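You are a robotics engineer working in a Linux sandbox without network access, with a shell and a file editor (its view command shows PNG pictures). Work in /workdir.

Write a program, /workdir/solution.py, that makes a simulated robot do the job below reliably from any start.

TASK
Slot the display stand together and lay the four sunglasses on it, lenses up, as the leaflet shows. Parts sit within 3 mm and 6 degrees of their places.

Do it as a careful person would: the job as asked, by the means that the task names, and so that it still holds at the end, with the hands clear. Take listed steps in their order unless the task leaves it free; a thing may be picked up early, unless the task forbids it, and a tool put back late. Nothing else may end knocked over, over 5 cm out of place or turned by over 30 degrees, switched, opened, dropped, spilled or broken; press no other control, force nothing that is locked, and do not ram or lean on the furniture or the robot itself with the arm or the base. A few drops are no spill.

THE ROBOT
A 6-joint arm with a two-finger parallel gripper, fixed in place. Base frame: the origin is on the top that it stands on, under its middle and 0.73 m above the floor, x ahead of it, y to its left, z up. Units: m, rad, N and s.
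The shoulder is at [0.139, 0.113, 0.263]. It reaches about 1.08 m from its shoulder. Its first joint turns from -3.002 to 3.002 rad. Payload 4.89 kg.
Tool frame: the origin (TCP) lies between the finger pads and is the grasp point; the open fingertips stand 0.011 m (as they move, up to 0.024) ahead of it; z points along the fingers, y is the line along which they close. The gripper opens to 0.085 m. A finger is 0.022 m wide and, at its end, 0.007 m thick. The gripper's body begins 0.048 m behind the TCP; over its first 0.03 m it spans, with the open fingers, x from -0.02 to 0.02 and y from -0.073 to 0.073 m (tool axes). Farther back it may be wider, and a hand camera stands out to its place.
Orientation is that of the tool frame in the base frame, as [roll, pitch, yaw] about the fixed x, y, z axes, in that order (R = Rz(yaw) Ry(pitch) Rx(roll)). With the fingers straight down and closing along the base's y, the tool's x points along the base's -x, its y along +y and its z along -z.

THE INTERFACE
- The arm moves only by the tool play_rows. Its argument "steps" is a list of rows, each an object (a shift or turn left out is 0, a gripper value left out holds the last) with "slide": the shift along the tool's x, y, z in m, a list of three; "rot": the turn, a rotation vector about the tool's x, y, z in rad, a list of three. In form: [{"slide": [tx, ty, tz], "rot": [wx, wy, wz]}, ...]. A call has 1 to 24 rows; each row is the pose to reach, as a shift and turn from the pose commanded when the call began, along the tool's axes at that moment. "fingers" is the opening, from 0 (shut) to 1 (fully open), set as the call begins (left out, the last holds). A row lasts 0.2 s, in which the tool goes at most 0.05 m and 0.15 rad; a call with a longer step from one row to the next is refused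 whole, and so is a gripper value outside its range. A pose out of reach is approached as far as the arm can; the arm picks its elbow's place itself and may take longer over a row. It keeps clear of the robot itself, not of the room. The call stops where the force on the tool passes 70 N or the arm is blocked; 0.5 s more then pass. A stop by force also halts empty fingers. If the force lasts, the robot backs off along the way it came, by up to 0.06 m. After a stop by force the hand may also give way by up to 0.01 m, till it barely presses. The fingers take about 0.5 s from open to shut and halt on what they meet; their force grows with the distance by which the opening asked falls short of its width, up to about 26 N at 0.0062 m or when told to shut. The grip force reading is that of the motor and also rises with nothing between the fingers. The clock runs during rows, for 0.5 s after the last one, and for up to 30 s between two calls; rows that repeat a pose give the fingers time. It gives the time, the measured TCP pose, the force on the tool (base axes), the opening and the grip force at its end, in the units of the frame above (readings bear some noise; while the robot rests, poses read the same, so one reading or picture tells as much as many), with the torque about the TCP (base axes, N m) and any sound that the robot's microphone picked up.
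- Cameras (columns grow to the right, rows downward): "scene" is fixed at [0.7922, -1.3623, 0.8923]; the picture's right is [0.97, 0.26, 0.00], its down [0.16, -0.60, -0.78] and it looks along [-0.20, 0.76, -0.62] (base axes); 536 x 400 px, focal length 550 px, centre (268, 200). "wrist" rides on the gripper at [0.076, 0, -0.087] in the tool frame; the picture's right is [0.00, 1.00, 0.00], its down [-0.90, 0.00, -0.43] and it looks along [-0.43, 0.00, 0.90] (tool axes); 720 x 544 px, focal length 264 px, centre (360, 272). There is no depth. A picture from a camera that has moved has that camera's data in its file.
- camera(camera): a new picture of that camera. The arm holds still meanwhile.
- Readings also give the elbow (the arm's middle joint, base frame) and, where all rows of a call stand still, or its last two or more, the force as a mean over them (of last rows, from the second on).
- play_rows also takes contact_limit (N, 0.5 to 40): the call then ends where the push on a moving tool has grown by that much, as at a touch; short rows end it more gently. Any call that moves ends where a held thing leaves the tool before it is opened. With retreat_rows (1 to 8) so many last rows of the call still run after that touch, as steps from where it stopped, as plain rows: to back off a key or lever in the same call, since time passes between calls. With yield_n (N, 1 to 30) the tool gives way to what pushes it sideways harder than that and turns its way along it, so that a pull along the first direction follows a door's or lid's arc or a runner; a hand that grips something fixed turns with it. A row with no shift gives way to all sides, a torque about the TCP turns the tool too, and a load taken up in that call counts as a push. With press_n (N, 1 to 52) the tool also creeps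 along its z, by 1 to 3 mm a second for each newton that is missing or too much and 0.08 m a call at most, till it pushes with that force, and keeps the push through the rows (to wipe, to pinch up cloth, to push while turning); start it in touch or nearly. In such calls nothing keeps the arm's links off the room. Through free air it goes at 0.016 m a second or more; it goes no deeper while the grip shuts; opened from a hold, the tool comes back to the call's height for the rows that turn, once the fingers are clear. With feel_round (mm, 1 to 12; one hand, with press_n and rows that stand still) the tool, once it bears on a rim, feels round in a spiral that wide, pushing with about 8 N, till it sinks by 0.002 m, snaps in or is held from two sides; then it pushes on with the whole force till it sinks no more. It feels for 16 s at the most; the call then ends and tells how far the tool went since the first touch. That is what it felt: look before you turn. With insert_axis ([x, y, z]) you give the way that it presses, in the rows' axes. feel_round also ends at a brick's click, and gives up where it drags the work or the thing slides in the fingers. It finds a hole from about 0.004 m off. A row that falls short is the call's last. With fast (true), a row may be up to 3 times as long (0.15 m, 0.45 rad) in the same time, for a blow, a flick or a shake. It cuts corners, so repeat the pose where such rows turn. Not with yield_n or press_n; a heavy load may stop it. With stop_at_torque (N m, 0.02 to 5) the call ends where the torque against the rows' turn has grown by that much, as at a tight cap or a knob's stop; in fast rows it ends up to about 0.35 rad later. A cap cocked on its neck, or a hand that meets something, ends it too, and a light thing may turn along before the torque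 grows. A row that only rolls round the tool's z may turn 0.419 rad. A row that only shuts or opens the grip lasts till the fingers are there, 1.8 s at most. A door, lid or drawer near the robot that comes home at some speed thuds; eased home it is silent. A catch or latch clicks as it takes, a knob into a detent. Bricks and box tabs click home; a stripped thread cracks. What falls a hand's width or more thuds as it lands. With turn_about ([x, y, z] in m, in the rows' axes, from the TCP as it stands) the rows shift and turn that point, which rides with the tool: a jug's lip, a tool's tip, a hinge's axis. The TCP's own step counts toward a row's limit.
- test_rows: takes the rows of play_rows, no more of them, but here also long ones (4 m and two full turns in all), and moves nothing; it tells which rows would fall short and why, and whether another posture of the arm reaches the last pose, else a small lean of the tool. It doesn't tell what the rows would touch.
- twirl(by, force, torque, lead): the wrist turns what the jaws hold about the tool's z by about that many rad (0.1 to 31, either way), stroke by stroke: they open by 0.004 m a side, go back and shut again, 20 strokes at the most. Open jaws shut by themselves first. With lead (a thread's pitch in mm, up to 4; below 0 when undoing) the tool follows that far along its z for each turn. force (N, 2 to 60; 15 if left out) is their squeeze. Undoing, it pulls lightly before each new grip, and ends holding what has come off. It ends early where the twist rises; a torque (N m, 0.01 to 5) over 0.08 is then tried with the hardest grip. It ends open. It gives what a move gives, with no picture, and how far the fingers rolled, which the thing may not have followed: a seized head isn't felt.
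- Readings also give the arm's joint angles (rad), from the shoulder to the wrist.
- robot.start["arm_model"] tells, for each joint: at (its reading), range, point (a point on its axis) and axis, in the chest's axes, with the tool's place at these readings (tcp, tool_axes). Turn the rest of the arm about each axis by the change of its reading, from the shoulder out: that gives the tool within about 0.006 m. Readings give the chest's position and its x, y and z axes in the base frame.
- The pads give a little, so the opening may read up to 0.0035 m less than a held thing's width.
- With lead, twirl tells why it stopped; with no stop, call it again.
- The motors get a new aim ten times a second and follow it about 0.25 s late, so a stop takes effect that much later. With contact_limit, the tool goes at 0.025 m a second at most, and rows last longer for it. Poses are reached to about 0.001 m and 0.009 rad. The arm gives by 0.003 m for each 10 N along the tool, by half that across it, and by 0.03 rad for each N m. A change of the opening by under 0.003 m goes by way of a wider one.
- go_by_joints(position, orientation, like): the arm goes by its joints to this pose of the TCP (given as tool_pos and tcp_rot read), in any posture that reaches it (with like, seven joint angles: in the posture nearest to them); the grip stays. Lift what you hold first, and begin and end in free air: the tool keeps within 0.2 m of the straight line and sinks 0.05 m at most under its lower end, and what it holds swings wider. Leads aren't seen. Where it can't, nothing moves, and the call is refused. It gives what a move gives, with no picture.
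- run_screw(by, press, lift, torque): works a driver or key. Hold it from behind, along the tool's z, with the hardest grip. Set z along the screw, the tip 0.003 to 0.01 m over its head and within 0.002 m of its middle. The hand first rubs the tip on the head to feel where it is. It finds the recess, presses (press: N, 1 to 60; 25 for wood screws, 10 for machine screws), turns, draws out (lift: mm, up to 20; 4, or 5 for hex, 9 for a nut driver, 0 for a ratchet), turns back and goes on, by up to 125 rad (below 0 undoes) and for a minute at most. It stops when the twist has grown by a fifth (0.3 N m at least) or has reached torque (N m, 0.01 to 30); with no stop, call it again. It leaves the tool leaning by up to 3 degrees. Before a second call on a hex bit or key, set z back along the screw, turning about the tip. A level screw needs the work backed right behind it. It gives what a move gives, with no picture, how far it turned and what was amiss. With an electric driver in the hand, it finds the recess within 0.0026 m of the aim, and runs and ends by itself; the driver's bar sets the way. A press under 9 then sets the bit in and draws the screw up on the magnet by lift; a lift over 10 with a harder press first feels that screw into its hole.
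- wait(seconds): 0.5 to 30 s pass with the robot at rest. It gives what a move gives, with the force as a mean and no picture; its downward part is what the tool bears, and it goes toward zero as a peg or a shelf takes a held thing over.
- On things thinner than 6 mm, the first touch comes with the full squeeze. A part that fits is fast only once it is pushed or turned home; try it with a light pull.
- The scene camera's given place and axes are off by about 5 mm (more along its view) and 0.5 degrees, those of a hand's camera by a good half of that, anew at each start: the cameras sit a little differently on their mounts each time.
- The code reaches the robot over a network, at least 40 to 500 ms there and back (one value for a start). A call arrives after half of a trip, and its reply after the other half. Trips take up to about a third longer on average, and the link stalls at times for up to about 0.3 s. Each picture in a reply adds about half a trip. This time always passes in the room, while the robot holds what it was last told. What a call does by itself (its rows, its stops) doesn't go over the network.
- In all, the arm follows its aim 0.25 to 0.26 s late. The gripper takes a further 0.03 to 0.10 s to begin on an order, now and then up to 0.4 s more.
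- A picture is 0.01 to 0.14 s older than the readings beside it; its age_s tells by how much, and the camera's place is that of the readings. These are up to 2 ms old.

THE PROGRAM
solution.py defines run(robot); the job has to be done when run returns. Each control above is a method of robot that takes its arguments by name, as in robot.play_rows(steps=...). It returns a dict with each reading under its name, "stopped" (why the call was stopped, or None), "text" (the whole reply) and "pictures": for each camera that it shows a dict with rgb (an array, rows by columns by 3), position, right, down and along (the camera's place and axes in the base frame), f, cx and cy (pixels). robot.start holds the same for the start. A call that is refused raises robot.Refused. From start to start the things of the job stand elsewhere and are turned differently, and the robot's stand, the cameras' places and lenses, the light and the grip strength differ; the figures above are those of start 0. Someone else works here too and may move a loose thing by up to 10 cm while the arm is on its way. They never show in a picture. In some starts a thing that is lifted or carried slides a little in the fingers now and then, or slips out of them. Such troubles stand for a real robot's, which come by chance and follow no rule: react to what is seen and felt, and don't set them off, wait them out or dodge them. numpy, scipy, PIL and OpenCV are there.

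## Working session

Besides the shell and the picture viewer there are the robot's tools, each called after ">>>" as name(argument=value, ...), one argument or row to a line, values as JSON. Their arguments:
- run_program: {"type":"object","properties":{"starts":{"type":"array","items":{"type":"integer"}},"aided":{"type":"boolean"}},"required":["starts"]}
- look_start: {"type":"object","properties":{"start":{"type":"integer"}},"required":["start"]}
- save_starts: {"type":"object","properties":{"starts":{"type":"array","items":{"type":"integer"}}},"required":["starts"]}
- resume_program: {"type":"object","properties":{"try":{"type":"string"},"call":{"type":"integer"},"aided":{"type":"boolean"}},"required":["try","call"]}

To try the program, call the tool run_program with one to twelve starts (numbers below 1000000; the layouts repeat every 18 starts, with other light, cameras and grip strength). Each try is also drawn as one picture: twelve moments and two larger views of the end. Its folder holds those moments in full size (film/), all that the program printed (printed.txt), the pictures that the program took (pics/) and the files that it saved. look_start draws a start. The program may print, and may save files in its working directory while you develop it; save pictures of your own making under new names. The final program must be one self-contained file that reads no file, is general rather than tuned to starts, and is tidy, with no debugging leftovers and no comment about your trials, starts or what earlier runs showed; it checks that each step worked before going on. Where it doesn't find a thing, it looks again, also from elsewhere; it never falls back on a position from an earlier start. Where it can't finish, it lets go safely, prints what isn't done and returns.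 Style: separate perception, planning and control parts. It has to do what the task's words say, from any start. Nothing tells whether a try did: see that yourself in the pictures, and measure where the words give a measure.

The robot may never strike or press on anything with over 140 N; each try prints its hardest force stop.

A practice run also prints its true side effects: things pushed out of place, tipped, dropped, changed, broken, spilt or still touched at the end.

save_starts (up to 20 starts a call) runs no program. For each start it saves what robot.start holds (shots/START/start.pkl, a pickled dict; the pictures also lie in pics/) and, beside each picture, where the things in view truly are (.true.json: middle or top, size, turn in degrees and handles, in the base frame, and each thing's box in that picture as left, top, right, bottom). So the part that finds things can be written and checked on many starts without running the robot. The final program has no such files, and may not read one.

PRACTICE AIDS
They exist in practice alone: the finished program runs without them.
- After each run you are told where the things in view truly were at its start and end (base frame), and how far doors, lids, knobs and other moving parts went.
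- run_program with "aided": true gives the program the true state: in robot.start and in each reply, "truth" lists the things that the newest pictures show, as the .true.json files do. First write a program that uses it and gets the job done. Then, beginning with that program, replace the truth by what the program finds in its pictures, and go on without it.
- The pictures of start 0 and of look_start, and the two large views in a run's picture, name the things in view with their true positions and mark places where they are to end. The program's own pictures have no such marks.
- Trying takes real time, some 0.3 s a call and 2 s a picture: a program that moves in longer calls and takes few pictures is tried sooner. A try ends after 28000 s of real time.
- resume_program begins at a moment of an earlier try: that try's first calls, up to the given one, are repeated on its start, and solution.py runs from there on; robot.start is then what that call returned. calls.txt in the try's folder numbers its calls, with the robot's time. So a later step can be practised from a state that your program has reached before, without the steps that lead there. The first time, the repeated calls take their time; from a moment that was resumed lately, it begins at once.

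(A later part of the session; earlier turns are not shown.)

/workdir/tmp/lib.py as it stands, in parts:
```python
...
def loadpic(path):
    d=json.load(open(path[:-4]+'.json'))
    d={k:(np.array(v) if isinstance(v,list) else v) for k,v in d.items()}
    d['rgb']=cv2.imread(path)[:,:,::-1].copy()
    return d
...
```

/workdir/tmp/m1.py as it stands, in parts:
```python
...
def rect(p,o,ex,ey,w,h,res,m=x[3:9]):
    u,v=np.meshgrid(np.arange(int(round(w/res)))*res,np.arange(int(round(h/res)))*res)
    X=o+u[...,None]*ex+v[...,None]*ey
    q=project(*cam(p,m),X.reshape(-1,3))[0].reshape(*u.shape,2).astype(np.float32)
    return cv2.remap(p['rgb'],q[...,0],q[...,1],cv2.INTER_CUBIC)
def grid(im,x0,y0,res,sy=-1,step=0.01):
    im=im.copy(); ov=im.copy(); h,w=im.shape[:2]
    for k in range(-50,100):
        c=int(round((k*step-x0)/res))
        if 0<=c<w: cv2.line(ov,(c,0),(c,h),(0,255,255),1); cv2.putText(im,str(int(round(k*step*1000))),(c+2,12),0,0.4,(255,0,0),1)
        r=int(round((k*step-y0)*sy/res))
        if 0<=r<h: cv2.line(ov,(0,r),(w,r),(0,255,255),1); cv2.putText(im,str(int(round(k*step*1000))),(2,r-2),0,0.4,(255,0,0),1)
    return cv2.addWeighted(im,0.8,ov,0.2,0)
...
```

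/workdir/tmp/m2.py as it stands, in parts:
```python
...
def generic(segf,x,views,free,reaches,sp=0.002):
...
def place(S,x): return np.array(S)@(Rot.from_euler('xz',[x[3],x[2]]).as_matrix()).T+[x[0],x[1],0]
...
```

```bash
cd /workdir
cat > tmp/m3.py <<'E'
import sys; sys.path.insert(0,'tmp')
from m2 import *
ex=np.array([1.,0,0]); ey=np.array([0,1.,0])
ims=[]
for k,c,a in ((19,(0.495,-0.228),-2),(21,(0.495,-0.228),-2),(20,(0.335,-0.231),-5),(22,(0.335,-0.231),-5)):
    a=np.radians(a); ex=np.array([np.cos(a),np.sin(a),0]); ey=np.array([-np.sin(a),np.cos(a),0])
    ims.append(grid(rect(P[k],np.array([*c,0.022])-ex*0.08+ey*0.035,ex,-ey,0.16,0.07,0.0002),-0.08,0.035,0.0002))
raw=[P[k]['rgb'][:350,60:660] for k in(19,21)]
raw=np.hstack([cv2.resize(r,(800,467),interpolation=cv2.INTER_CUBIC) for r in raw])
cv2.imwrite('tmp/a.png',np.clip(np.vstack([np.hstack(ims[:2]),np.hstack(ims[2:]),raw])[:,:,::-1]*1.3,0,255).astype(np.uint8))
L3=[loadpic(f'runs/003_start0/pics/{k:03d}_wrist.png') for k in (27,29,32,34)]; n=len(P); P+=L3
def rail(x):
    return place([((-.074,s*.003,x[4]),(.074,s*.003,x[4])) for s in(-1,1)]+[((s*x[5],-.003,x[4]-.001),(s*x[5],.003,x[4]-.001)) for s in(-1,1)],x)
for c in ((0.533,-0.707),(0.534,-0.671),(0.361,-0.705),(0.362,-0.669)):
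    x=np.array([*c,0,0,.032,.078]); x=generic(rail,x,range(n,n+4),[0,1,2],[4,3,2,2]); print(x)
E
python3 tmp/m3.py
```

```text
mad 0.23582458115813354 505
[ 0.5339 -0.7075 -0.0091  0.      0.032   0.078 ]
mad 0.46782222765341425 469
[ 0.5342 -0.6714 -0.0078  0.      0.032   0.078 ]
mad 1.666686587035644 320
[ 0.361 -0.705  0.     0.     0.032  0.078]
mad 0.7335087405340975 332
[ 0.3624 -0.6699 -0.0087  0.      0.032   0.078 ]
```

View /workdir/tmp/a.png

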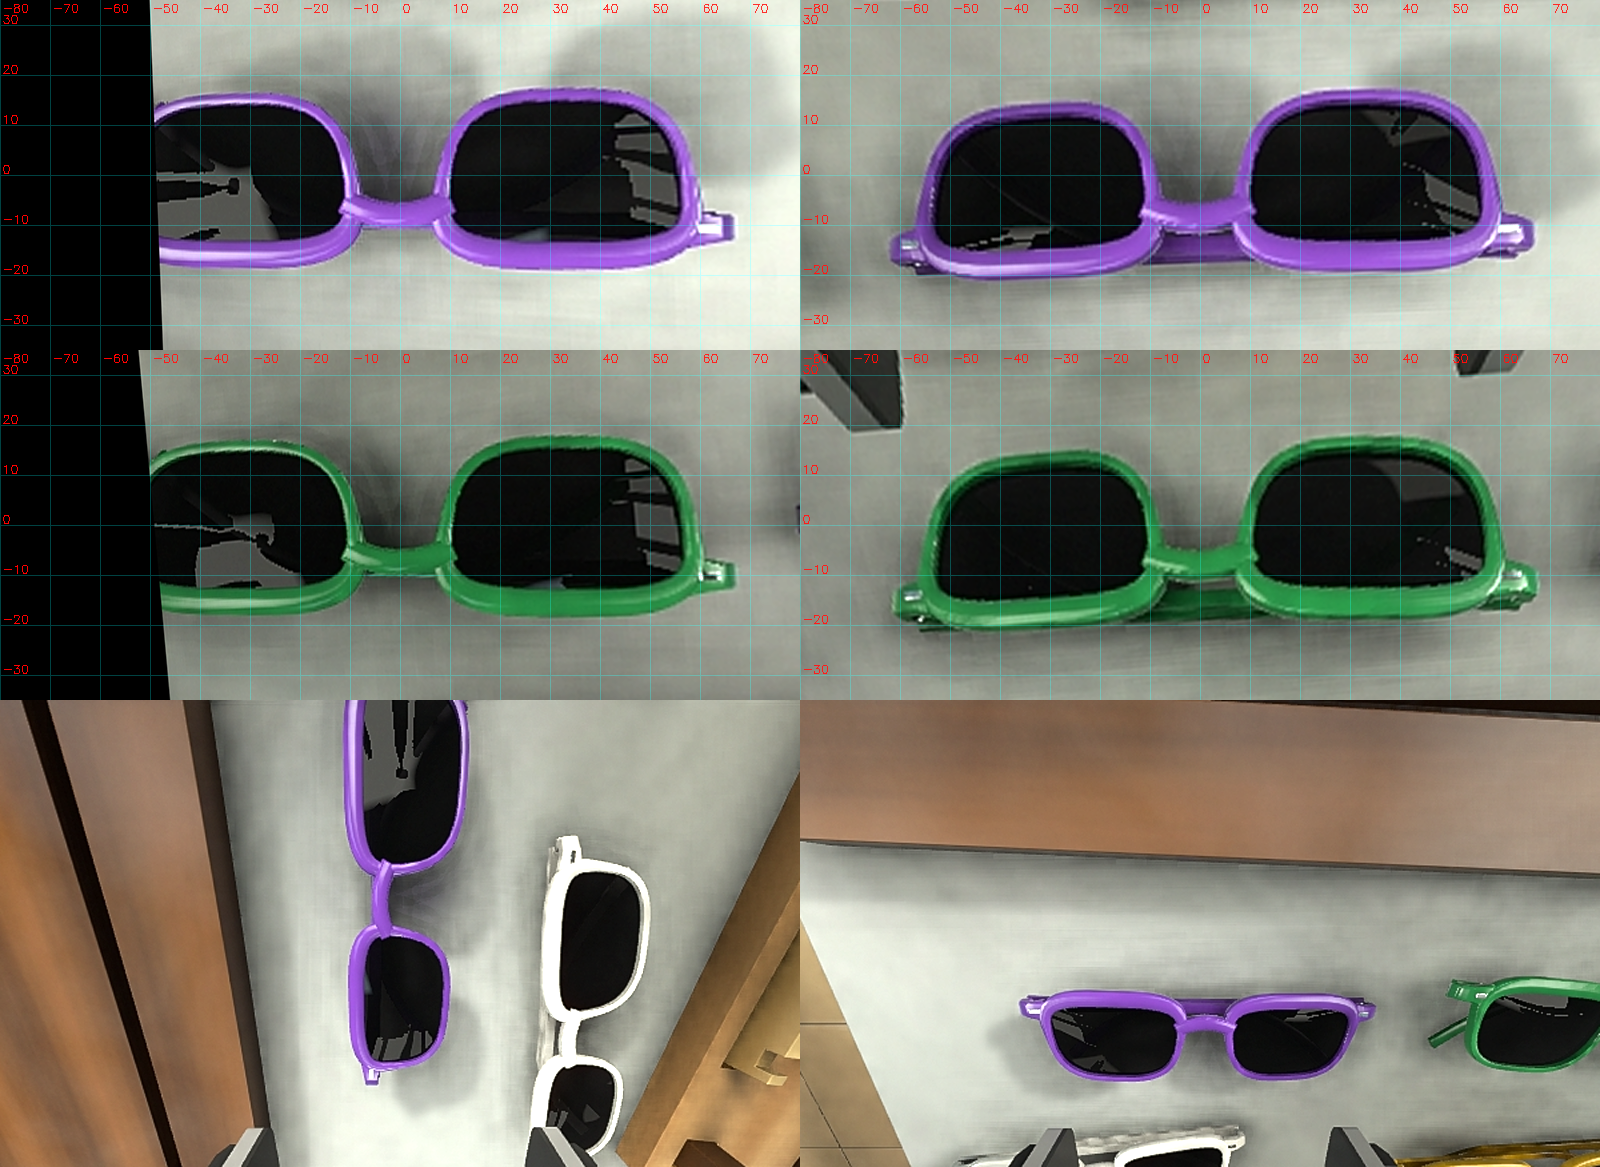

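```bash
cd /workdir; cat > tmp/arm2.py <<'E'
import numpy as np, pickle
from scipy.spatial.transform import Rotation as Rot
np.set_printoptions(precision=2,suppress=True,linewidth=150)
def Rz(a): return Rot.from_euler('z',a).as_matrix()
def down(yaw=0.0,pitch=0.0,roll=0.0):
    return Rz(yaw)@Rot.from_euler('yx',[pitch,roll]).as_matrix()@np.diag([-1.,1,-1])
def tip(w): return .011+np.sqrt(.0575**2-(w/2-.0057)**2)-.044
class Arm:
    def __init__(s,robot):
        s.r=robot; s.take(robot.start); s.log=[]; s.p=s.mp.copy(); s.R=s.mR.copy()
    def take(s,o):
        s.o=o; s.mp=np.array(o['tool_pos']); s.mR=Rot.from_euler('xyz',o['tcp_rot']).as_matrix(); return o
    def go(s,p,R=None,step=0.045,turn=0.14,ease=0,hold=0,**kw):
        R=s.R if R is None else R; p=np.array(p,float)
        d=p-s.p; w=Rot.from_matrix(R@s.R.T).as_rotvec(); L=max(np.linalg.norm(d)/step,np.linalg.norm(w)/turn,1e-9)
        rest=[0.0]; k=0
        while rest[-1]<L:
            rest.append(rest[-1]+min(1,0.03*1.6**k if ease else 1)); k+=1
        fr=[1-r/rest[-1] for r in rest[-2::-1]]+[1]*hold
        p0,R0=s.p,s.R
        for i in range(0,len(fr),24):
            P=[(p0+d*f,Rot.from_rotvec(w*f).as_matrix()@R0) for f in fr[i:i+24]]
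            o=s.take(s.r.play_rows(steps=[{'slide':list(s.R.T@(a-s.p)),'rot':list(Rot.from_matrix(s.R.T@b).as_rotvec())} for a,b in P],**kw))
            if o['stopped']:
                f=(s.mp-p0)@d/max(d@d,1e-12); s.p=p0+d*f; s.R=Rot.from_rotvec(w*f).as_matrix()@R0; return o
            s.p,s.R=P[-1]
        return o
    def err(s,p,R): return (s.mp-p)*1000,Rot.from_matrix(s.mR@R.T).as_rotvec()*1000
    def exact(s,p,R=None,**kw):
        s.go(p,R,ease=1,hold=1,**kw); print('exact',*s.err(s.p,s.R))
    def grip(s,w,n=2):
        o=s.take(s.r.play_rows(steps=[{}]*n,fingers=w/0.085)); print('grip',w,o['gripper_width'],o['grasp_force'],o['force'],o['ft_torque']); return o
    def say(s,t):
        print(t,s.mp*1000,'err',*s.err(s.p,s.R),s.o['force'],s.o['ft_torque'],s.o['gripper_width'],(s.o['stopped'] or '')[:40],[l for l in s.o['text'].split('\n') if l.split(':')[0] not in ('clock','tool_pos','tcp_rot','force','ft_torque','gripper_width','grasp_force','joint angles','elbow','chest position','chest axes',"joints allow a turn about the tool's z of",'mean force') and 'as much as was asked' not in l])
    def pic(s,tag,c='wrist'):
        o=s.r.camera(camera=c); s.log.append(dict(tag=tag,pic=o['pictures'][c],o={k:v for k,v in s.o.items()},truth=o.get('truth')))
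        return o
    def save(s): pickle.dump(s.log,open('log.pkl','wb'))
B=np.array([0.4749,-0.3791,0]); by=-0.0358; Z=np.array([0,0,1.])
def base(u,v,z): return B+Rz(by)@np.array([u,v,0])+[0,0,z]
E
cat tmp/arm2.py > solution.py; cat >> solution.py <<'E'
def run(robot):
    a=Arm(robot)
    def seat(t,z,R,n=12):
        a.go(t+Z*(z-0.003),R,step=0.003,contact_limit=5); a.say('touch %.1f'%(z*1000))
        a.go(a.p-Z*0.004,R,step=0.002,contact_limit=n); a.say('push')
    a.go([0.45,-0.3,0.25],down())
    cy=-0.1265
    for j,v in enumerate((-0.05,0.05)):
        C=np.array([0.4259,-0.0802,0])+Rz(cy)@[0,0.036*j,0]
        g=C+Rz(cy)@[-0.026,0,0]; R=down(cy)
        a.go(g+Z*0.2,R,fingers=0.022/0.085); a.exact(g+Z*0.088,R); a.grip(0)
        a.go(g+Z*0.12,R,step=0.01); a.go(g+Z*0.22,R)
        t=base(0.0098-0.026,v,0); R=down(by)
        a.go(t+Z*0.22,R); a.exact(t+Z*0.107,R); seat(t,0.088,R)
        a.grip(0.022); a.go(t+Z*0.2,R)
    for k,g in enumerate(((0.5342,-0.6714),(0.5339,-0.7075),(0.3622,-0.6700),(0.3619,-0.7060))):
        g=np.array([*g,0]); R=down(-0.0087)
        a.go(g+Z*0.2,R); a.exact(g+Z*0.044,R); a.grip(0); a.go(g+Z*0.07,step=0.01); a.go(g+Z*0.2,R)
        R=down(by-np.pi/2); t=base(0.0098+0.1205-0.063*k,0,0); z=0.044+0.020+0.022*k
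        a.go(t+Z*0.2,R); a.exact(t+Z*(z+0.02),R); a.pic('rail over'); seat(t,z,R)
        a.grip(0.022); a.go(t+Z*0.2,R)
    a.pic('rails')
    for k,g in enumerate(((0.5232,-0.5313),(0.5186,-0.6111),(0.3375,-0.5204),(0.3329,-0.6002))):
        g=np.array([*g,0])+Rz(-0.0585)@[0.078+0.011-0.014,0,0]; R=down(-0.0585); zg=0.009+tip(0.05)
        a.go(g+Z*0.2,R,fingers=0.064/0.085); a.exact(g+Z*zg,R); a.grip(0); a.go(g+Z*0.05,step=0.01); a.go(g+Z*0.2,R)
        top=0.038+0.022*k; u=0.0098+0.0914-0.063*k
        R=down(by-np.pi/2); t=base(u,-0.075-0.018,0); z=zg-0.012+top+0.006
        a.go(t+Z*0.2,R); a.exact(t+Z*(z+0.035),R); a.pic('board over')
        a.go(t+Z*(z-0.003),R,step=0.003,contact_limit=2.5); a.say('touch %.1f'%(z*1000))
        a.grip(0.06); a.pic('board laid')
        t=base(u,-0.078-0.018-0.011-0.005,top+0.002+tip(0.024)); a.go(base(u,-0.114,a.p[2]),step=0.01); a.exact(t,fingers=0.024/0.085)
        a.go(base(u,-0.078-0.011+0.003,t[2]),step=0.002,contact_limit=3); a.say('slid'); print('   v',(Rz(-by)@(a.mp-B))[1]*1000+11)
        a.go(base(u,-0.1,t[2]),step=0.01); a.go(base(u,-0.1,t[2]+0.04)); a.pic('board slid')
        t=base(u,0,0); a.go(t+Z*(top+0.05)); a.go(t+Z*(top+0.006+tip(0.024)-0.003),step=0.003,contact_limit=8); a.say('press %.1f'%((top+0.006+tip(0.024))*1000))
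        a.go(t+Z*0.2)
    a.pic('boards'); a.save()
    for g,v in (((0.598,-0.095),-0.072),((0.605,-0.039),0.072)):
        g=np.array([*g,0]); R=down(cy); z=0.147
        a.go(a.p*[1,1,0]+Z*0.24); a.go(g+Z*0.24,R,fingers=0.03/0.085); a.exact(g+Z*0.19); a.pic('prepost'); a.exact(g+Z*z,R); a.grip(0); a.go(g+Z*0.18,step=0.01); a.go(g+Z*0.31,R)
        R=down(by); t=base(-0.1333,v,0)
        a.go(t+Z*0.31,R); a.exact(t+Z*(z+0.022),R); a.pic('post over'); seat(t,z,R); a.grip(0.03); a.go(t+Z*0.24)
    g=np.array([0.453,-0.010,0]); R=down(cy); z=0.106
    a.go(g+Z*0.24,R,fingers=0.024/0.085); a.exact(g+Z*0.16); a.pic('presign'); a.exact(g+Z*z,R); a.grip(0); a.go(g+Z*0.14,step=0.01); a.go(g+Z*0.29,R)
    R=down(by-np.pi/2); t=base(-0.1333,0,0); z=z-0.004+0.129
    a.go(t+Z*0.29,R); a.pic('sign','scene'); a.exact(t+Z*(z+0.025),R); a.pic('sign over'); seat(t,z-0.015,R); a.grip(0.024); a.go(t+Z*0.33); a.pic('sign placed'); a.save()
    a.go([0.45,-0.2,0.33],down()); a.go([0.45,-0.2,0.15]); o=a.pic('glasses')
    T={t['name']:t for t in o['truth']['things']} if isinstance(o['truth'],dict) else {t['name']:t for t in o['truth']}
    print(T.keys())
    T.setdefault('yellow sunglasses',dict(centre=[0.335,-0.159,0],yaw=178))
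    for k,c in enumerate(('white','green','purple','yellow')):
        th=T[c+' sunglasses']; yaw=np.radians(th['yaw']%360-180); g=np.array([*th['centre'][:2],0])+Rz(yaw)@[0,-0.0045,0]
        roll=-np.radians(20) if k>=2 else 0; R=down(yaw,0,roll); zc=0.020; off=-R[:,2]*(tip(0.02)-0.009)
        a.go(a.p*[1,1,0]+Z*0.2); a.go(g+Z*0.2,R,fingers=0.046/0.085); a.exact(g+Z*zc+off-R[:,2]*0.04,R); a.exact(g+Z*zc+off,R); a.pic('preglass'); a.grip(0); a.pic('gl0'); a.go(a.p+Z*0.03,step=0.01); a.go(a.p*[1,1,0]+Z*0.2); a.pic('gl1')
        top=0.044+0.022*k; u=0.0098+0.0914-0.063*k; R=down(by-np.pi/2,0,roll); off=-R[:,2]*(tip(0.02)-0.009)
        t=base(u-0.0045,0,top+zc)+off
        a.go(base(0.1,0,0.2),R); a.go(t*[1,1,0]+Z*0.2,R); a.exact(t+Z*0.02); a.pic('gl2'); a.go(t-Z*0.003,step=0.003,contact_limit=2); a.say('lay %.1f'%(t[2]*1000))
        a.grip(a.o['gripper_width']+0.008); a.go(a.p-R[:,2]*0.06,step=0.01); a.pic('gl3'); a.go(base(0.1,0,0.2)); a.save()
E
```

```text
(no output)
```

>>> run_program(
  starts=[0],
  aided=true,
)

```text
start 0: the program ran to its end; ended at 464 s after 278 calls; force stops 2, the hardest at 123 N; side effects: none; picture: runs/008_start0/film.png
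truly, at the start (base frame, m): stand base middle [0.474, -0.379, 0.009], turned 88.0 degrees; stepped cheek middle [0.426, -0.081, 0.057], turned 83.0 degrees; forked post middle [0.598, -0.095, 0.075], turned 83.0 degrees; stepped cheek middle [0.43, -0.045, 0.057], turned 83.0 degrees; forked post middle [0.605, -0.039, 0.075], turned 83.0 degrees; mirror sign middle [0.453, -0.01, 0.054], turned 173.0 degrees; front rail middle [0.533, -0.707, 0.018], turned 180.0 degrees; shelf board middle [0.518, -0.61, 0.015], turned 177.0 degrees; white sunglasses middle [0.542, -0.157, 0.013], turned -176.0 degrees; front rail middle [0.361, -0.705, 0.018], turned 180.0 degrees; shelf board middle [0.333, -0.6, 0.015], turned 177.0 degrees; green sunglasses middle [0.335, -0.231, 0.013], turned 175.0 degrees; front rail middle [0.534, -0.671, 0.018], turned 180.0 degrees; shelf board middle [0.523, -0.531, 0.015], turned 177.0 degrees; purple sunglasses middle [0.495, -0.228, 0.013], turned 178.0 degrees; front rail middle [0.362, -0.669, 0.018], turned 180.0 degrees
truly, at the end (base frame, m): stand base middle [0.472, -0.38, 0.009], turned 88.0 degrees; stepped cheek middle [0.48, -0.431, 0.057], turned 88.0 degrees; forked post middle [0.337, -0.449, 0.076], turned 88.0 degrees; stepped cheek middle [0.483, -0.331, 0.057], turned 88.0 degrees; forked post middle [0.342, -0.304, 0.076], turned 88.0 degrees; mirror sign middle [0.34, -0.377, 0.172], turned 88.0 degrees; front rail middle [0.533, -0.382, 0.063], turned 88.0 degrees; shelf board middle [0.509, -0.381, 0.067], turned 88.0 degrees; white sunglasses middle [0.382, -0.415, 0.13], turned 107.0 degrees; front rail middle [0.414, -0.378, 0.104], turned 88.0 degrees; shelf board middle [0.385, -0.381, 0.113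], turned 88.0 degrees; green sunglasses middle [0.335, -0.228, 0.013], turned 175.0 degrees; front rail middle [0.602, -0.384, 0.038], turned 88.0 degrees; shelf board middle [0.573, -0.383, 0.041], turned 88.0 degrees; purple sunglasses middle [0.494, -0.237, 0.015], turned 179.0 degrees; front rail middle [0.476, -0.38, 0.082], turned 88.0 degrees
.1, 0.0, 0.3] [0.03, -0.01, 0.0]
exact [ 0.4 -0.2 -1.5] [-0.84 -1.91  2.91]
exact [ 0.6 -0.7  0.2] [-0.84 -1.91  2.91]
grip 0 0.004 22.5 [1.2, -1.0, 2.4] [0.0, 0.26, -0.04]
exact [-0.69  0.13 -1.8 ] [-0.06 -1.59  1.  ]
touch 216.0 [ 342.6 -375.4  224.2] err [ 0.91 -1.07  0.  ] [-2.05 -1.52  1.01] [-0.8, 0.1, -0.1] [-0.04, -0.01, -0.02] 0.004 stopped in row 13: the force on the tool []
push [ 342.2 -376.4  223.9] err [ 0.51 -2.07  3.7 ] [-2.05 -1.52  1.01] [0.1, 0.5, 7.7] [0.0, 0.02, -0.01] 0.004  []
grip 0.024 0.0237 0.1 [0.7, -0.8, -0.2] [-0.01, 0.0, 0.01]
dict_keys(['stand base', 'stepped cheek', 'forked post', 'mirror sign', 'front rail', 'shelf board', 'white sunglasses', 'green sunglasses', 'purple sunglasses'])
exact [ 0.79 -0.61 -0.24] [-3.44 -2.25 -0.22]
exact [ 0.39 -0.31 -0.74] [-3.44 -2.25 -0.22]
grip 0 0.0198 25.0 [0.0, -0.5, 2.9] [0.03, 0.01, 0.0]
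exact [-0.34 -0.34  0.86] [2.01 0.34 1.  ]
lay 79.3 [ 572.2 -383.4   79.4] err [ 0.66 -0.84  0.  ] [2.01 0.34 1.  ] [0.7, 0.6, 0.4] [-0.04, 0.0, 0.02] 0.0193 stopped in row 8: the force on the tool  []
grip 0.0273 0.0271 0.0 [2.5, 0.6, 0.2] [-0.01, -0.03, 0.02]
exact [ 1.99 -9.02  0.  ] [-90.85   1.62 -15.63]
exact [  5.29 -16.82   0.  ] [-175.89   -5.12  -19.2 ]
grip 0 0.0194 25.7 [-0.1, 0.9, 8.5] [-0.32, 0.01, 0.01]
exact [  2.92 -29.79  21.26] [-148.41   -6.    -16.03]
lay 101.3 [ 511.8 -414.   119.2] err [  3.22 -33.69  20.86] [-147.41   -6.05  -16.04] [-0.2, 0.4, -0.1] [0.04, -0.02, 0.02] 0.0189  ['stops so far: 2, the hardest at 123 N']
grip 0.0269 0.0272 0.0 [-0.1, 0.6, -0.7] [-0.01, -0.01, -0.03]
exact [  7.3  -38.52  -2.8 ] [-146.98   -7.92  -13.69]
exact [  6.97 -43.75   1.89] [-145.06  -10.    -13.82]
grip 0 0.0193 25.9 [-3.2, 3.8, 10.4] [-0.11, -0.06, 0.11]
exact [  3.24 -24.26  20.39] [-150.4    -5.87  -15.03]
lay 122.4 [ 453.6 -407.   139.7] err [  2.74 -28.76  20.29] [-148.4    -5.96  -15.04] [0.1, 0.4, -0.3] [-0.01, -0.03, -0.01] 0.0189  ['stops so far: 2, the hardest at 123 N']
grip 0.0269 0.027 0.2 [0.9, 0.2, 0.5] [-0.01, 0.02, 0.0]
exact [  7.1  -36.12 -14.8 ] [-150.9    -5.53  -16.56]
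exact [  7.97 -42.15  -0.31] [-119.58  -20.58  -22.2 ]
grip 0 0.0271 25.2 [-1.8, -2.6, 32.3] [-0.77, -0.22, -0.27]
exact [  2.5  -21.42  18.69] [-148.41   -5.81  -17.04]
lay 144.4 [ 390.5 -400.8  161. ] err [  2.6  -24.82  19.59] [-148.41   -5.81  -17.04] [-0.7, 0.3, -0.9] [0.01, -0.01, 0.0] 0.0271  ['stops so far: 2, the hardest at 123 N']
grip 0.0351 0.035 0.1 [-0.2, -0.1, 0.0] [-0.03, 0.02, 0.01]
```

```bash
cd /workdir; grep -v '^exact' runs/008_start0/printed.txt | head -70 | cut -c1-170
```

```text
grip 0 0.0058 25.1 [-0.5, -0.1, 0.7] [-0.04, -0.21, -0.03]
touch 88.0 [ 457.2 -428.6  100.9] err [ 0.28 -0.11  0.  ] [ 1.59 -0.06  1.21] [0.1, 0.5, 0.5] [0.02, -0.02, 0.04] 0.0058 stopped in row 4: the force on the tool  []
push [ 458.  -428.8   99.9] err [ 1.08 -0.31  3.  ] [3.84 6.87 0.19] [0.6, 1.2, 4.3] [0.11, 0.27, 0.03] 0.0058  []
grip 0.022 0.022 0.1 [-0.3, -1.1, 0.3] [0.0, -0.01, 0.0]
grip 0 0.0059 24.9 [0.4, -0.8, 0.1] [-0.06, -0.01, 0.01]
touch 88.0 [ 460.3 -328.5  102.2] err [-0.2   0.05  0.  ] [-3.74 -3.87 -0.8 ] [0.6, 0.2, 0.7] [-0.01, -0.08, 0.01] 0.0059 stopped in row 4: the force on the tool  []
push [ 460.2 -328.6  101.9] err [-0.3  -0.05  3.7 ] [-0.52 -2.98 -0.79] [-2.1, 1.5, 8.1] [0.12, 0.01, 0.01] 0.0059  []
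grip 0.022 0.0219 0.1 [0.5, 0.2, -0.5] [0.02, -0.02, -0.02]
grip 0 0.0061 24.8 [-0.1, 1.8, 1.1] [-0.01, -0.02, -0.03]
touch 64.0 [ 604.6 -384.    70. ] err [-0.52 -0.24  0.  ] [ 0.02  0.59 -1.  ] [-0.8, 0.7, 0.3] [-0.02, -0.03, 0.01] 0.0061 stopped in row 7: the force on the tool  []
push [ 605.3 -383.7   68.9] err [0.18 0.06 2.9 ] [-7.02 -0.34 -0.99] [-0.8, 2.1, 5.3] [-0.21, 0.03, -0.01] 0.0061  []
grip 0.022 0.0219 0.0 [-0.7, -0.2, -0.1] [0.01, -0.02, 0.01]
grip 0 0.0058 24.6 [-0.8, 0.0, 0.6] [-0.03, 0.0, -0.01]
touch 86.0 [ 542.8 -381.5   93.6] err [0.64 0.01 0.  ] [2.05 1.52 1.01] [-0.3, -0.5, 0.8] [-0.03, -0.01, 0.02] 0.0058 stopped in row 7: the force on the tool  []
push [ 542.8 -381.6   93.5] err [ 0.64 -0.09  3.9 ] [ 1.98 -0.48  1.  ] [-1.1, -0.7, 8.9] [0.07, 0.01, -0.02] 0.0058  []
grip 0.022 0.022 0.0 [0.6, -0.4, 0.3] [-0.01, 0.03, -0.01]
grip 0 0.006 24.8 [-0.6, 0.3, 1.1] [-0.03, 0.0, 0.03]
touch 108.0 [ 480.1 -379.1  108.2] err [0.9  0.15 0.  ] [-1.94  1.66  1.  ] [1.1, 0.4, 1.6] [-0.01, 0.02, 0.03] 0.006 stopped in row 8: the force on the tool  []
push [ 479.9 -380.5  108.1] err [ 0.7  -1.25  3.9 ] [-2.05 -1.52  1.01] [1.0, 0.7, 9.4] [0.05, -0.05, -0.01] 0.006  []
grip 0.022 0.0222 0.0 [0.6, -0.2, 0.8] [0.0, -0.01, -0.01]
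grip 0 0.0064 24.9 [0.7, 0.4, -0.2] [0.01, -0.04, -0.02]
touch 130.0 [ 416.3 -378.5  129.1] err [ 0.06 -1.5   0.  ] [-3.94  1.73  4.  ] [0.7, 0.1, -0.3] [0.02, -0.02, 0.01] 0.0064 stopped in row 8: the force on the tool  []
push [ 416.2 -378.1  129.1] err [-0.04 -1.1   4.  ] [-4.02 -0.46  4.  ] [-0.4, -0.6, 10.1] [0.15, -0.02, -0.01] 0.0064  []
grip 0.022 0.0222 0.0 [-0.4, 0.0, -0.9] [0.0, -0.01, 0.01]
grip 0 0.0499 25.4 [0.4, 0.3, -0.2] [0.03, 0.01, 0.0]
touch 62.2 [ 572.5 -475.7   62.3] err [-0.21 -0.04  0.  ] [ 1.94 -1.66  3.  ] [0.0, 0.2, -0.1] [-0.01, 0.02, 0.0] 0.0499 stopped in row 13: the force on the tool []
grip 0.06 0.0599 0.0 [-0.5, -0.6, 0.5] [-0.02, 0.01, 0.03]
slid [ 572.3 -469.4   63.1] err [-0.63  0.02 -1.05] [ 1.94 -1.66  3.  ] [0.2, 0.2, -0.2] [0.02, -0.01, 0.01] 0.0238 stopped in row 14: the force on the tool []
   v -75.755964915652
press 68.2 [ 575.9 -385.3   67.9] err [-0.14 -2.58  2.75] [-0.01 -0.41  3.  ] [-2.6, 2.2, 4.1] [0.0, 0.09, 0.03] 0.0244  []
grip 0 0.0501 25.6 [0.7, -0.3, 1.3] [0.0, -0.01, -0.04]
touch 84.2 [ 508.8 -474.4   84.2] err [-0.95 -0.99  0.  ] [ 3.94 -1.73  3.  ] [0.4, -0.3, 0.0] [-0.04, -0.04, 0.0] 0.0501 stopped in row 13: the force on the tool []
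grip 0.06 0.0599 0.0 [-0.3, -0.7, 0.4] [-0.03, -0.02, -0.01]
slid [ 509.5 -466.3   86.8] err [-0.5   0.11  0.65] [ 3.94 -1.73  3.  ] [-0.2, 0.2, 0.5] [-0.02, 0.0, -0.01] 0.0241  []
   v -74.90571103721324
press 90.2 [ 513.6 -381.6   95.9] err [ 0.52 -1.13  0.  ] [-0.06 -1.59  2.  ] [0.0, 0.1, 1.3] [-0.02, -0.02, -0.01] 0.0241 stopped in row 8: the force on the tool  []
grip 0 0.0502 26.0 [-0.6, -0.5, -0.6] [-0.03, -0.01, 0.01]
touch 106.2 [ 448.3 -470.9  114.5] err [1.51 0.25 0.  ] [-3.86  3.74 -3.  ] [-0.4, -0.1, -0.3] [-0.04, -0.01, 0.03] 0.0502 stopped in row 11: the force on the tool []
grip 0.06 0.06 0.0 [1.3, -0.4, 0.2] [0.02, -0.02, -0.01]
slid [ 446.6 -465.8  108.4] err [-0.44 -1.64  0.25] [-3.94  1.74 -3.  ] [0.7, 0.5, -0.2] [-0.04, 0.0, 0.01] 0.0241  []
   v -76.65737044005245
press 112.2 [ 449.7 -379.7  117.3] err [-0.42 -1.49  0.  ] [-1.86  3.66 -3.  ] [-0.1, 0.1, 1.3] [0.01, -0.03, -0.01] 0.0241 stopped in row 7: the force on the tool  []
grip 0 0.05 26.1 [0.3, 0.0, -0.1] [0.01, -0.04, -0.01]
touch 128.2 [ 383.3 -469.2  126.4] err [-0.53 -0.3   0.  ] [ 4.94 -1.77  2.  ] [-0.2, -0.6, 1.4] [0.0, -0.06, 0.0] 0.05 stopped in row 13: the force on the tool []
grip 0.06 0.0596 0.1 [0.5, 0.1, 0.4] [0.0, 0.04, 0.0]
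slid [ 384.  -463.   130.1] err [-0.08 -1.1  -0.05] [-3.19 -5.49  3.01] [0.0, 0.3, -0.3] [0.0, -0.04, 0.0] 0.0239  []
   v -76.09976586547108
press 134.2 [ 387.4 -376.7  139.3] err [ 0.24 -0.74  0.  ] [-2.12 -3.52  3.01] [0.3, -0.4, 2.1] [0.01, -0.03, 0.03] 0.0241 stopped in row 8: the force on the tool  []
grip 0 0.0142 26.0 [-0.8, 0.4, 0.0] [0.04, 0.01, 0.02]
touch 147.0 [ 339.2 -447.4  162.6] err [ 0.09 -1.12  0.  ] [-0.63 -0.98  1.21] [-0.5, -0.1, 0.7] [0.05, 0.01, -0.05] 0.0142 stopped in row 4: the force on the tool  []
push [ 339.2 -447.2  162.4] err [ 0.09 -0.92  3.8 ] [-1.66 -1.94 -0.79] [0.2, 1.4, 9.2] [0.09, 0.03, -0.06] 0.0142  []
grip 0.03 0.0301 0.1 [-0.5, -0.3, 0.0] [-0.01, 0.0, 0.02]
grip 0 0.0137 26.0 [0.2, -0.1, 0.5] [0.01, 0.01, -0.01]
touch 147.0 [ 344.9 -303.9  162.1] err [ 0.64 -1.52  0.  ] [ 3.67  1.86 -4.8 ] [-0.7, 0.1, 0.8] [-0.01, 0.01, 0.02] 0.0137 stopped in row 5: the force on the tool  []
push [ 344.9 -304.1  162. ] err [ 0.64 -1.72  3.9 ] [ 3.67  1.86 -4.8 ] [0.3, 1.6, 11.0] [0.13, 0.03, 0.0] 0.0137  []
grip 0.03 0.0304 0.0 [-0.1, 0.0, 0.3] [0.03, -0.01, 0.0]
grip 0 0.004 22.5 [1.2, -1.0, 2.4] [0.0, 0.26, -0.04]
touch 216.0 [ 342.6 -375.4  224.2] err [ 0.91 -1.07  0.  ] [-2.05 -1.52  1.01] [-0.8, 0.1, -0.1] [-0.04, -0.01, -0.02] 0.004 stopped in row 13: the force on the tool []
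push [ 342.2 -376.4  223.9] err [ 0.51 -2.07  3.7 ] [-2.05 -1.52  1.01] [0.1, 0.5, 7.7] [0.0, 0.02, -0.01] 0.004  []
grip 0.024 0.0237 0.1 [0.7, -0.8, -0.2] [-0.01, 0.0, 0.01]
dict_keys(['stand base', 'stepped cheek', 'forked post', 'mirror sign', 'front rail', 'shelf board', 'white sunglasses', 'green sunglasses', 'purple sunglasses'])
grip 0 0.0198 25.0 [0.0, -0.5, 2.9] [0.03, 0.01, 0.0]
lay 79.3 [ 572.2 -383.4   79.4] err [ 0.66 -0.84  0.  ] [2.01 0.34 1.  ] [0.7, 0.6, 0.4] [-0.04, 0.0, 0.02] 0.0193 stopped in row 8: the force on the tool  []
grip 0.0273 0.0271 0.0 [2.5, 0.6, 0.2] [-0.01, -0.03, 0.02]
grip 0 0.0194 25.7 [-0.1, 0.9, 8.5] [-0.32, 0.01, 0.01]
lay 101.3 [ 511.8 -414.   119.2] err [  3.22 -33.69  20.86] [-147.41   -6.05  -16.04] [-0.2, 0.4, -0.1] [0.04, -0.02, 0.02] 0.0189  ['stops so far: 2, the hardest at 123 
grip 0.0269 0.0272 0.0 [-0.1, 0.6, -0.7] [-0.01, -0.01, -0.03]
grip 0 0.0193 25.9 [-3.2, 3.8, 10.4] [-0.11, -0.06, 0.11]
lay 122.4 [ 453.6 -407.   139.7] err [  2.74 -28.76  20.29] [-148.4    -5.96  -15.04] [0.1, 0.4, -0.3] [-0.01, -0.03, -0.01] 0.0189  ['stops so far: 2, the hardest at 123
grip 0.0269 0.027 0.2 [0.9, 0.2, 0.5] [-0.01, 0.02, 0.0]
```

View /workdir/runs/008_start0/film.png

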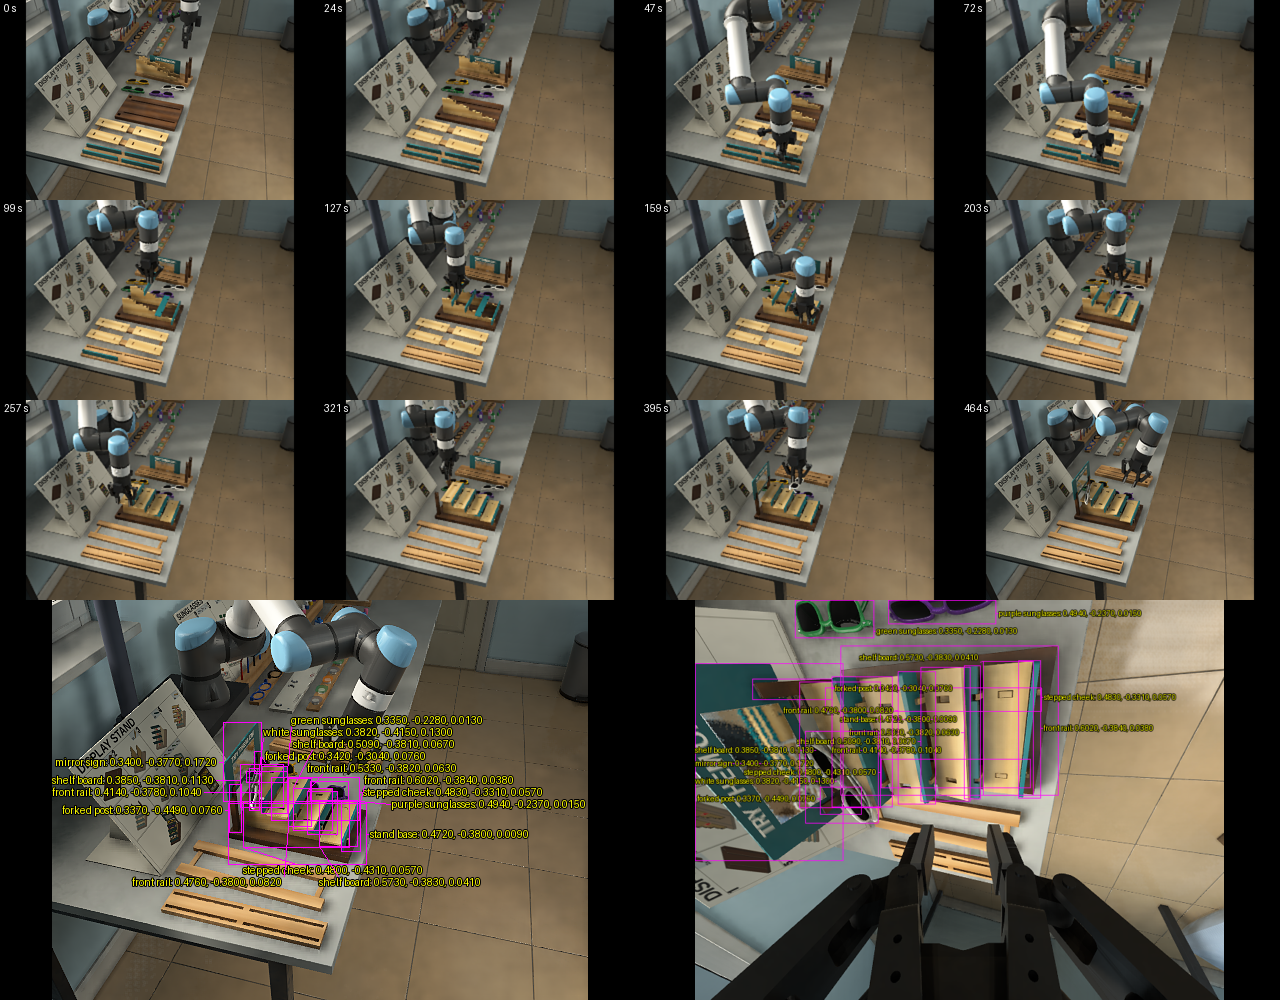

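```bash
cd /workdir
python3 - <<'E'
import pickle,cv2,numpy as np
L=pickle.load(open('runs/008_start0/log.pkl','rb'))
print([(i,l['tag']) for i,l in enumerate(L)])
E
```

```text
[(0, 'rail over'), (1, 'rail over'), (2, 'rail over'), (3, 'rail over'), (4, 'rails'), (5, 'board over'), (6, 'board laid'), (7, 'board slid'), (8, 'board over'), (9, 'board laid'), (10, 'board slid'), (11, 'board over'), (12, 'board laid'), (13, 'board slid'), (14, 'board over'), (15, 'board laid'), (16, 'board slid'), (17, 'boards'), (18, 'prepost'), (19, 'post over'), (20, 'prepost'), (21, 'post over'), (22, 'presign'), (23, 'sign'), (24, 'sign over'), (25, 'sign placed'), (26, 'glasses'), (27, 'preglass'), (28, 'gl0'), (29, 'gl1'), (30, 'gl2'), (31, 'gl3'), (32, 'preglass'), (33, 'gl0'), (34, 'gl1'), (35, 'gl2'), (36, 'gl3'), (37, 'preglass'), (38, 'gl0'), (39, 'gl1'), (40, 'gl2'), (41, 'gl3'), (42, 'preglass'), (43, 'gl0'), (44, 'gl1'), (45, 'gl2'), (46, 'gl3')]
```

```bash
cd /workdir; cat > tmp/show.py <<'E'
import sys,pickle,cv2,numpy as np
L=pickle.load(open(sys.argv[1]+'/log.pkl','rb')); ks=[int(k) for k in sys.argv[2:]]
ims=[]
for k in ks:
    im=L[k]['pic']['rgb']; im=cv2.resize(im,(720,544))[:440].copy(); cv2.putText(im,f"{k} {L[k]['tag']}",(5,430),0,0.6,(255,255,0),2); ims.append(cv2.resize(im,None,fx=0.74,fy=0.74,interpolation=cv2.INTER_AREA))
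while len(ims)%3: ims.append(ims[0]*0)
cv2.imwrite('tmp/a.png',np.vstack([np.hstack(ims[i:i+3]) for i in range(0,len(ims),3)])[:,:,::-1])
E
python3 tmp/show.py runs/008_start0 5 6 7 19 24 25 28 30 31 32 33 42
```

```text
(no output)
```

View /workdir/tmp/a.png

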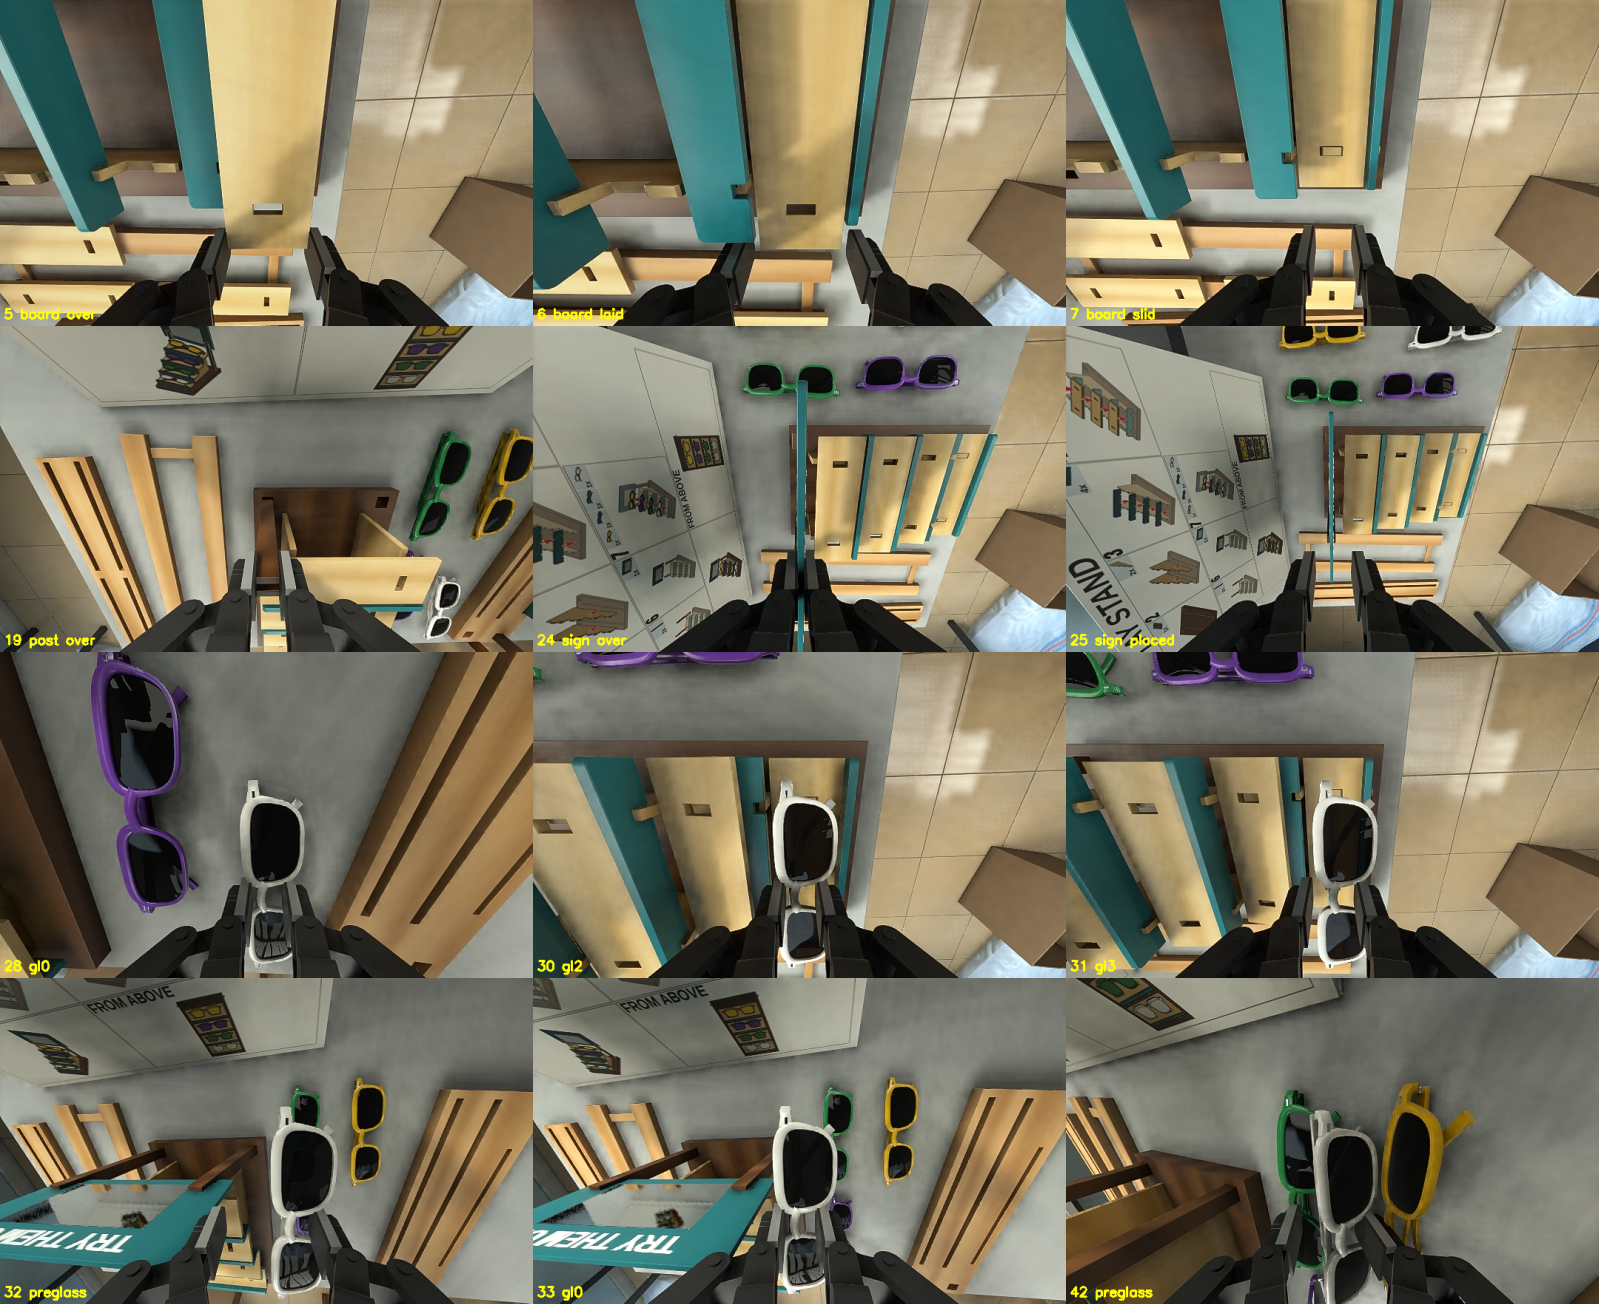

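```bash
cd /workdir
cat tmp/arm2.py > solution.py; cat >> solution.py <<'E'
def run(robot):
    a=Arm(robot)
    def still(n=2,**kw):
        o=a.take(robot.play_rows(steps=[{}]*n,**kw)); a.p=a.mp.copy(); a.R=a.mR.copy(); return o
    def trial(t,z,rim,R,offs):
        for mode,du,dv in offs:
            p=t+Rz(by)@[du/1000,dv/1000,0]
            a.go(a.p*[1,1,0]+Z*(rim+0.008),step=0.004); a.say('  up'); a.go(p+Z*(rim+0.004),R,step=0.002,hold=1); e=a.err(t+Z*z,R)
            c0=a.o['clock']
            if mode=='feel': still(press_n=10,feel_round=3)
            if mode=='yield':
                a.go(p+Z*(z-0.002),step=0.0015,yield_n=1,contact_limit=10); a.p=a.mp.copy(); a.R=a.mR.copy()
            if mode=='press': still(12,press_n=8,yield_n=1)
            if mode=='plain': a.go(p+Z*(z-0.003),step=0.002,contact_limit=15)
            print(mode,du,dv,'start',*e,'end',*a.err(t+Z*z,R),'t',round(a.o['clock']-c0,1)); a.say('   ')
    a.go([0.45,-0.3,0.25],down())
    cy=-0.1265
    for j,v in enumerate((-0.05,0.05)):
        C=np.array([0.4259,-0.0802,0])+Rz(cy)@[0,0.036*j,0]
        g=C+Rz(cy)@[-0.026,0,0]; R=down(cy)
        a.go(g+Z*0.2,R,fingers=0.022/0.085); a.exact(g+Z*0.088,R); a.grip(0)
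        a.go(g+Z*0.12,R,step=0.01); a.go(g+Z*0.22,R)
        t=base(0.0098-0.026,v,0); R=down(by)
        a.go(t+Z*0.22,R); a.exact(t+Z*0.11,R); a.pic('over')
        trial(t,0.088,0.102,R,[('feel',0,0),('feel',1.5,0),('feel',0,1.5),('feel',-1,-1),('feel',0,0)] if j==0 else [('yield',0,1),('press',0,1),('press',1,0),('plain',0,1),('plain',1,0),('feel',0,0)])
        a.grip(0.022); a.go(t+Z*0.2,R)
    g=np.array([0.5342,-0.6714,0]); R=down(-0.0087)
    a.go(g+Z*0.2,R); a.exact(g+Z*0.044,R); a.grip(0); a.go(g+Z*0.07,step=0.01); a.go(g+Z*0.2,R)
    R=down(by-np.pi/2); t=base(0.0098+0.1205-0.063*2,0,0); z=0.044+0.020+0.044
    a.go(t+Z*0.2,R); a.exact(t+Z*(z+0.02),R); a.pic('rail over')
    trial(t,z,z+0.014,R,[('feel',0,0),('feel',1.5,0),('feel',0,1.5),('feel',-1,-1),('press',1,0),('press',0,1),('plain',1,0),('feel',0,0)])
    a.grip(0.022); a.go(t+Z*0.24,R); a.pic('rail')
    g=np.array([0.598,-0.095,0]); R=down(cy); z=0.147
    a.go(g+Z*0.24,R,fingers=0.03/0.085); a.exact(g+Z*z,R); a.grip(0); a.go(g+Z*0.18,step=0.01); a.go(g+Z*0.31,R)
    R=down(by); t=base(-0.1333,-0.072,0)
    a.go(t+Z*0.31,R); a.exact(t+Z*(z+0.024),R); a.pic('post over')
    trial(t,z+0.002,z+0.016,R,[('feel',0,0),('feel',1.5,0),('feel',0,1.5),('press',1,1),('feel',0,0)])
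    a.grip(0.03); a.go(t+Z*0.24); a.pic('post')
    R=down(0,np.radians(55)); n=np.array([0.82,0,0.57]); up=np.array([-0.57,0,0.82]); b=np.array([0.233,-0.417,0.0])
    a.go([0.45,-0.25,0.25],down()); a.grip(0.085)
    for pitch,h,d,y in ((30,0.06,0.135,0.15),(30,0.06,0.135,0.17)):
        R=down(0,np.radians(pitch)); c=b+up*h+n*d+[0,y,0]
        a.go(c-R@[0.076,0,-0.087]+Z*0.1,R); a.exact(c-R@[0.076,0,-0.087]+Z*0.015); a.pic('leaflet')
    a.go(a.p+Z*0.15); a.save()
E
```

```text
(no output)
```

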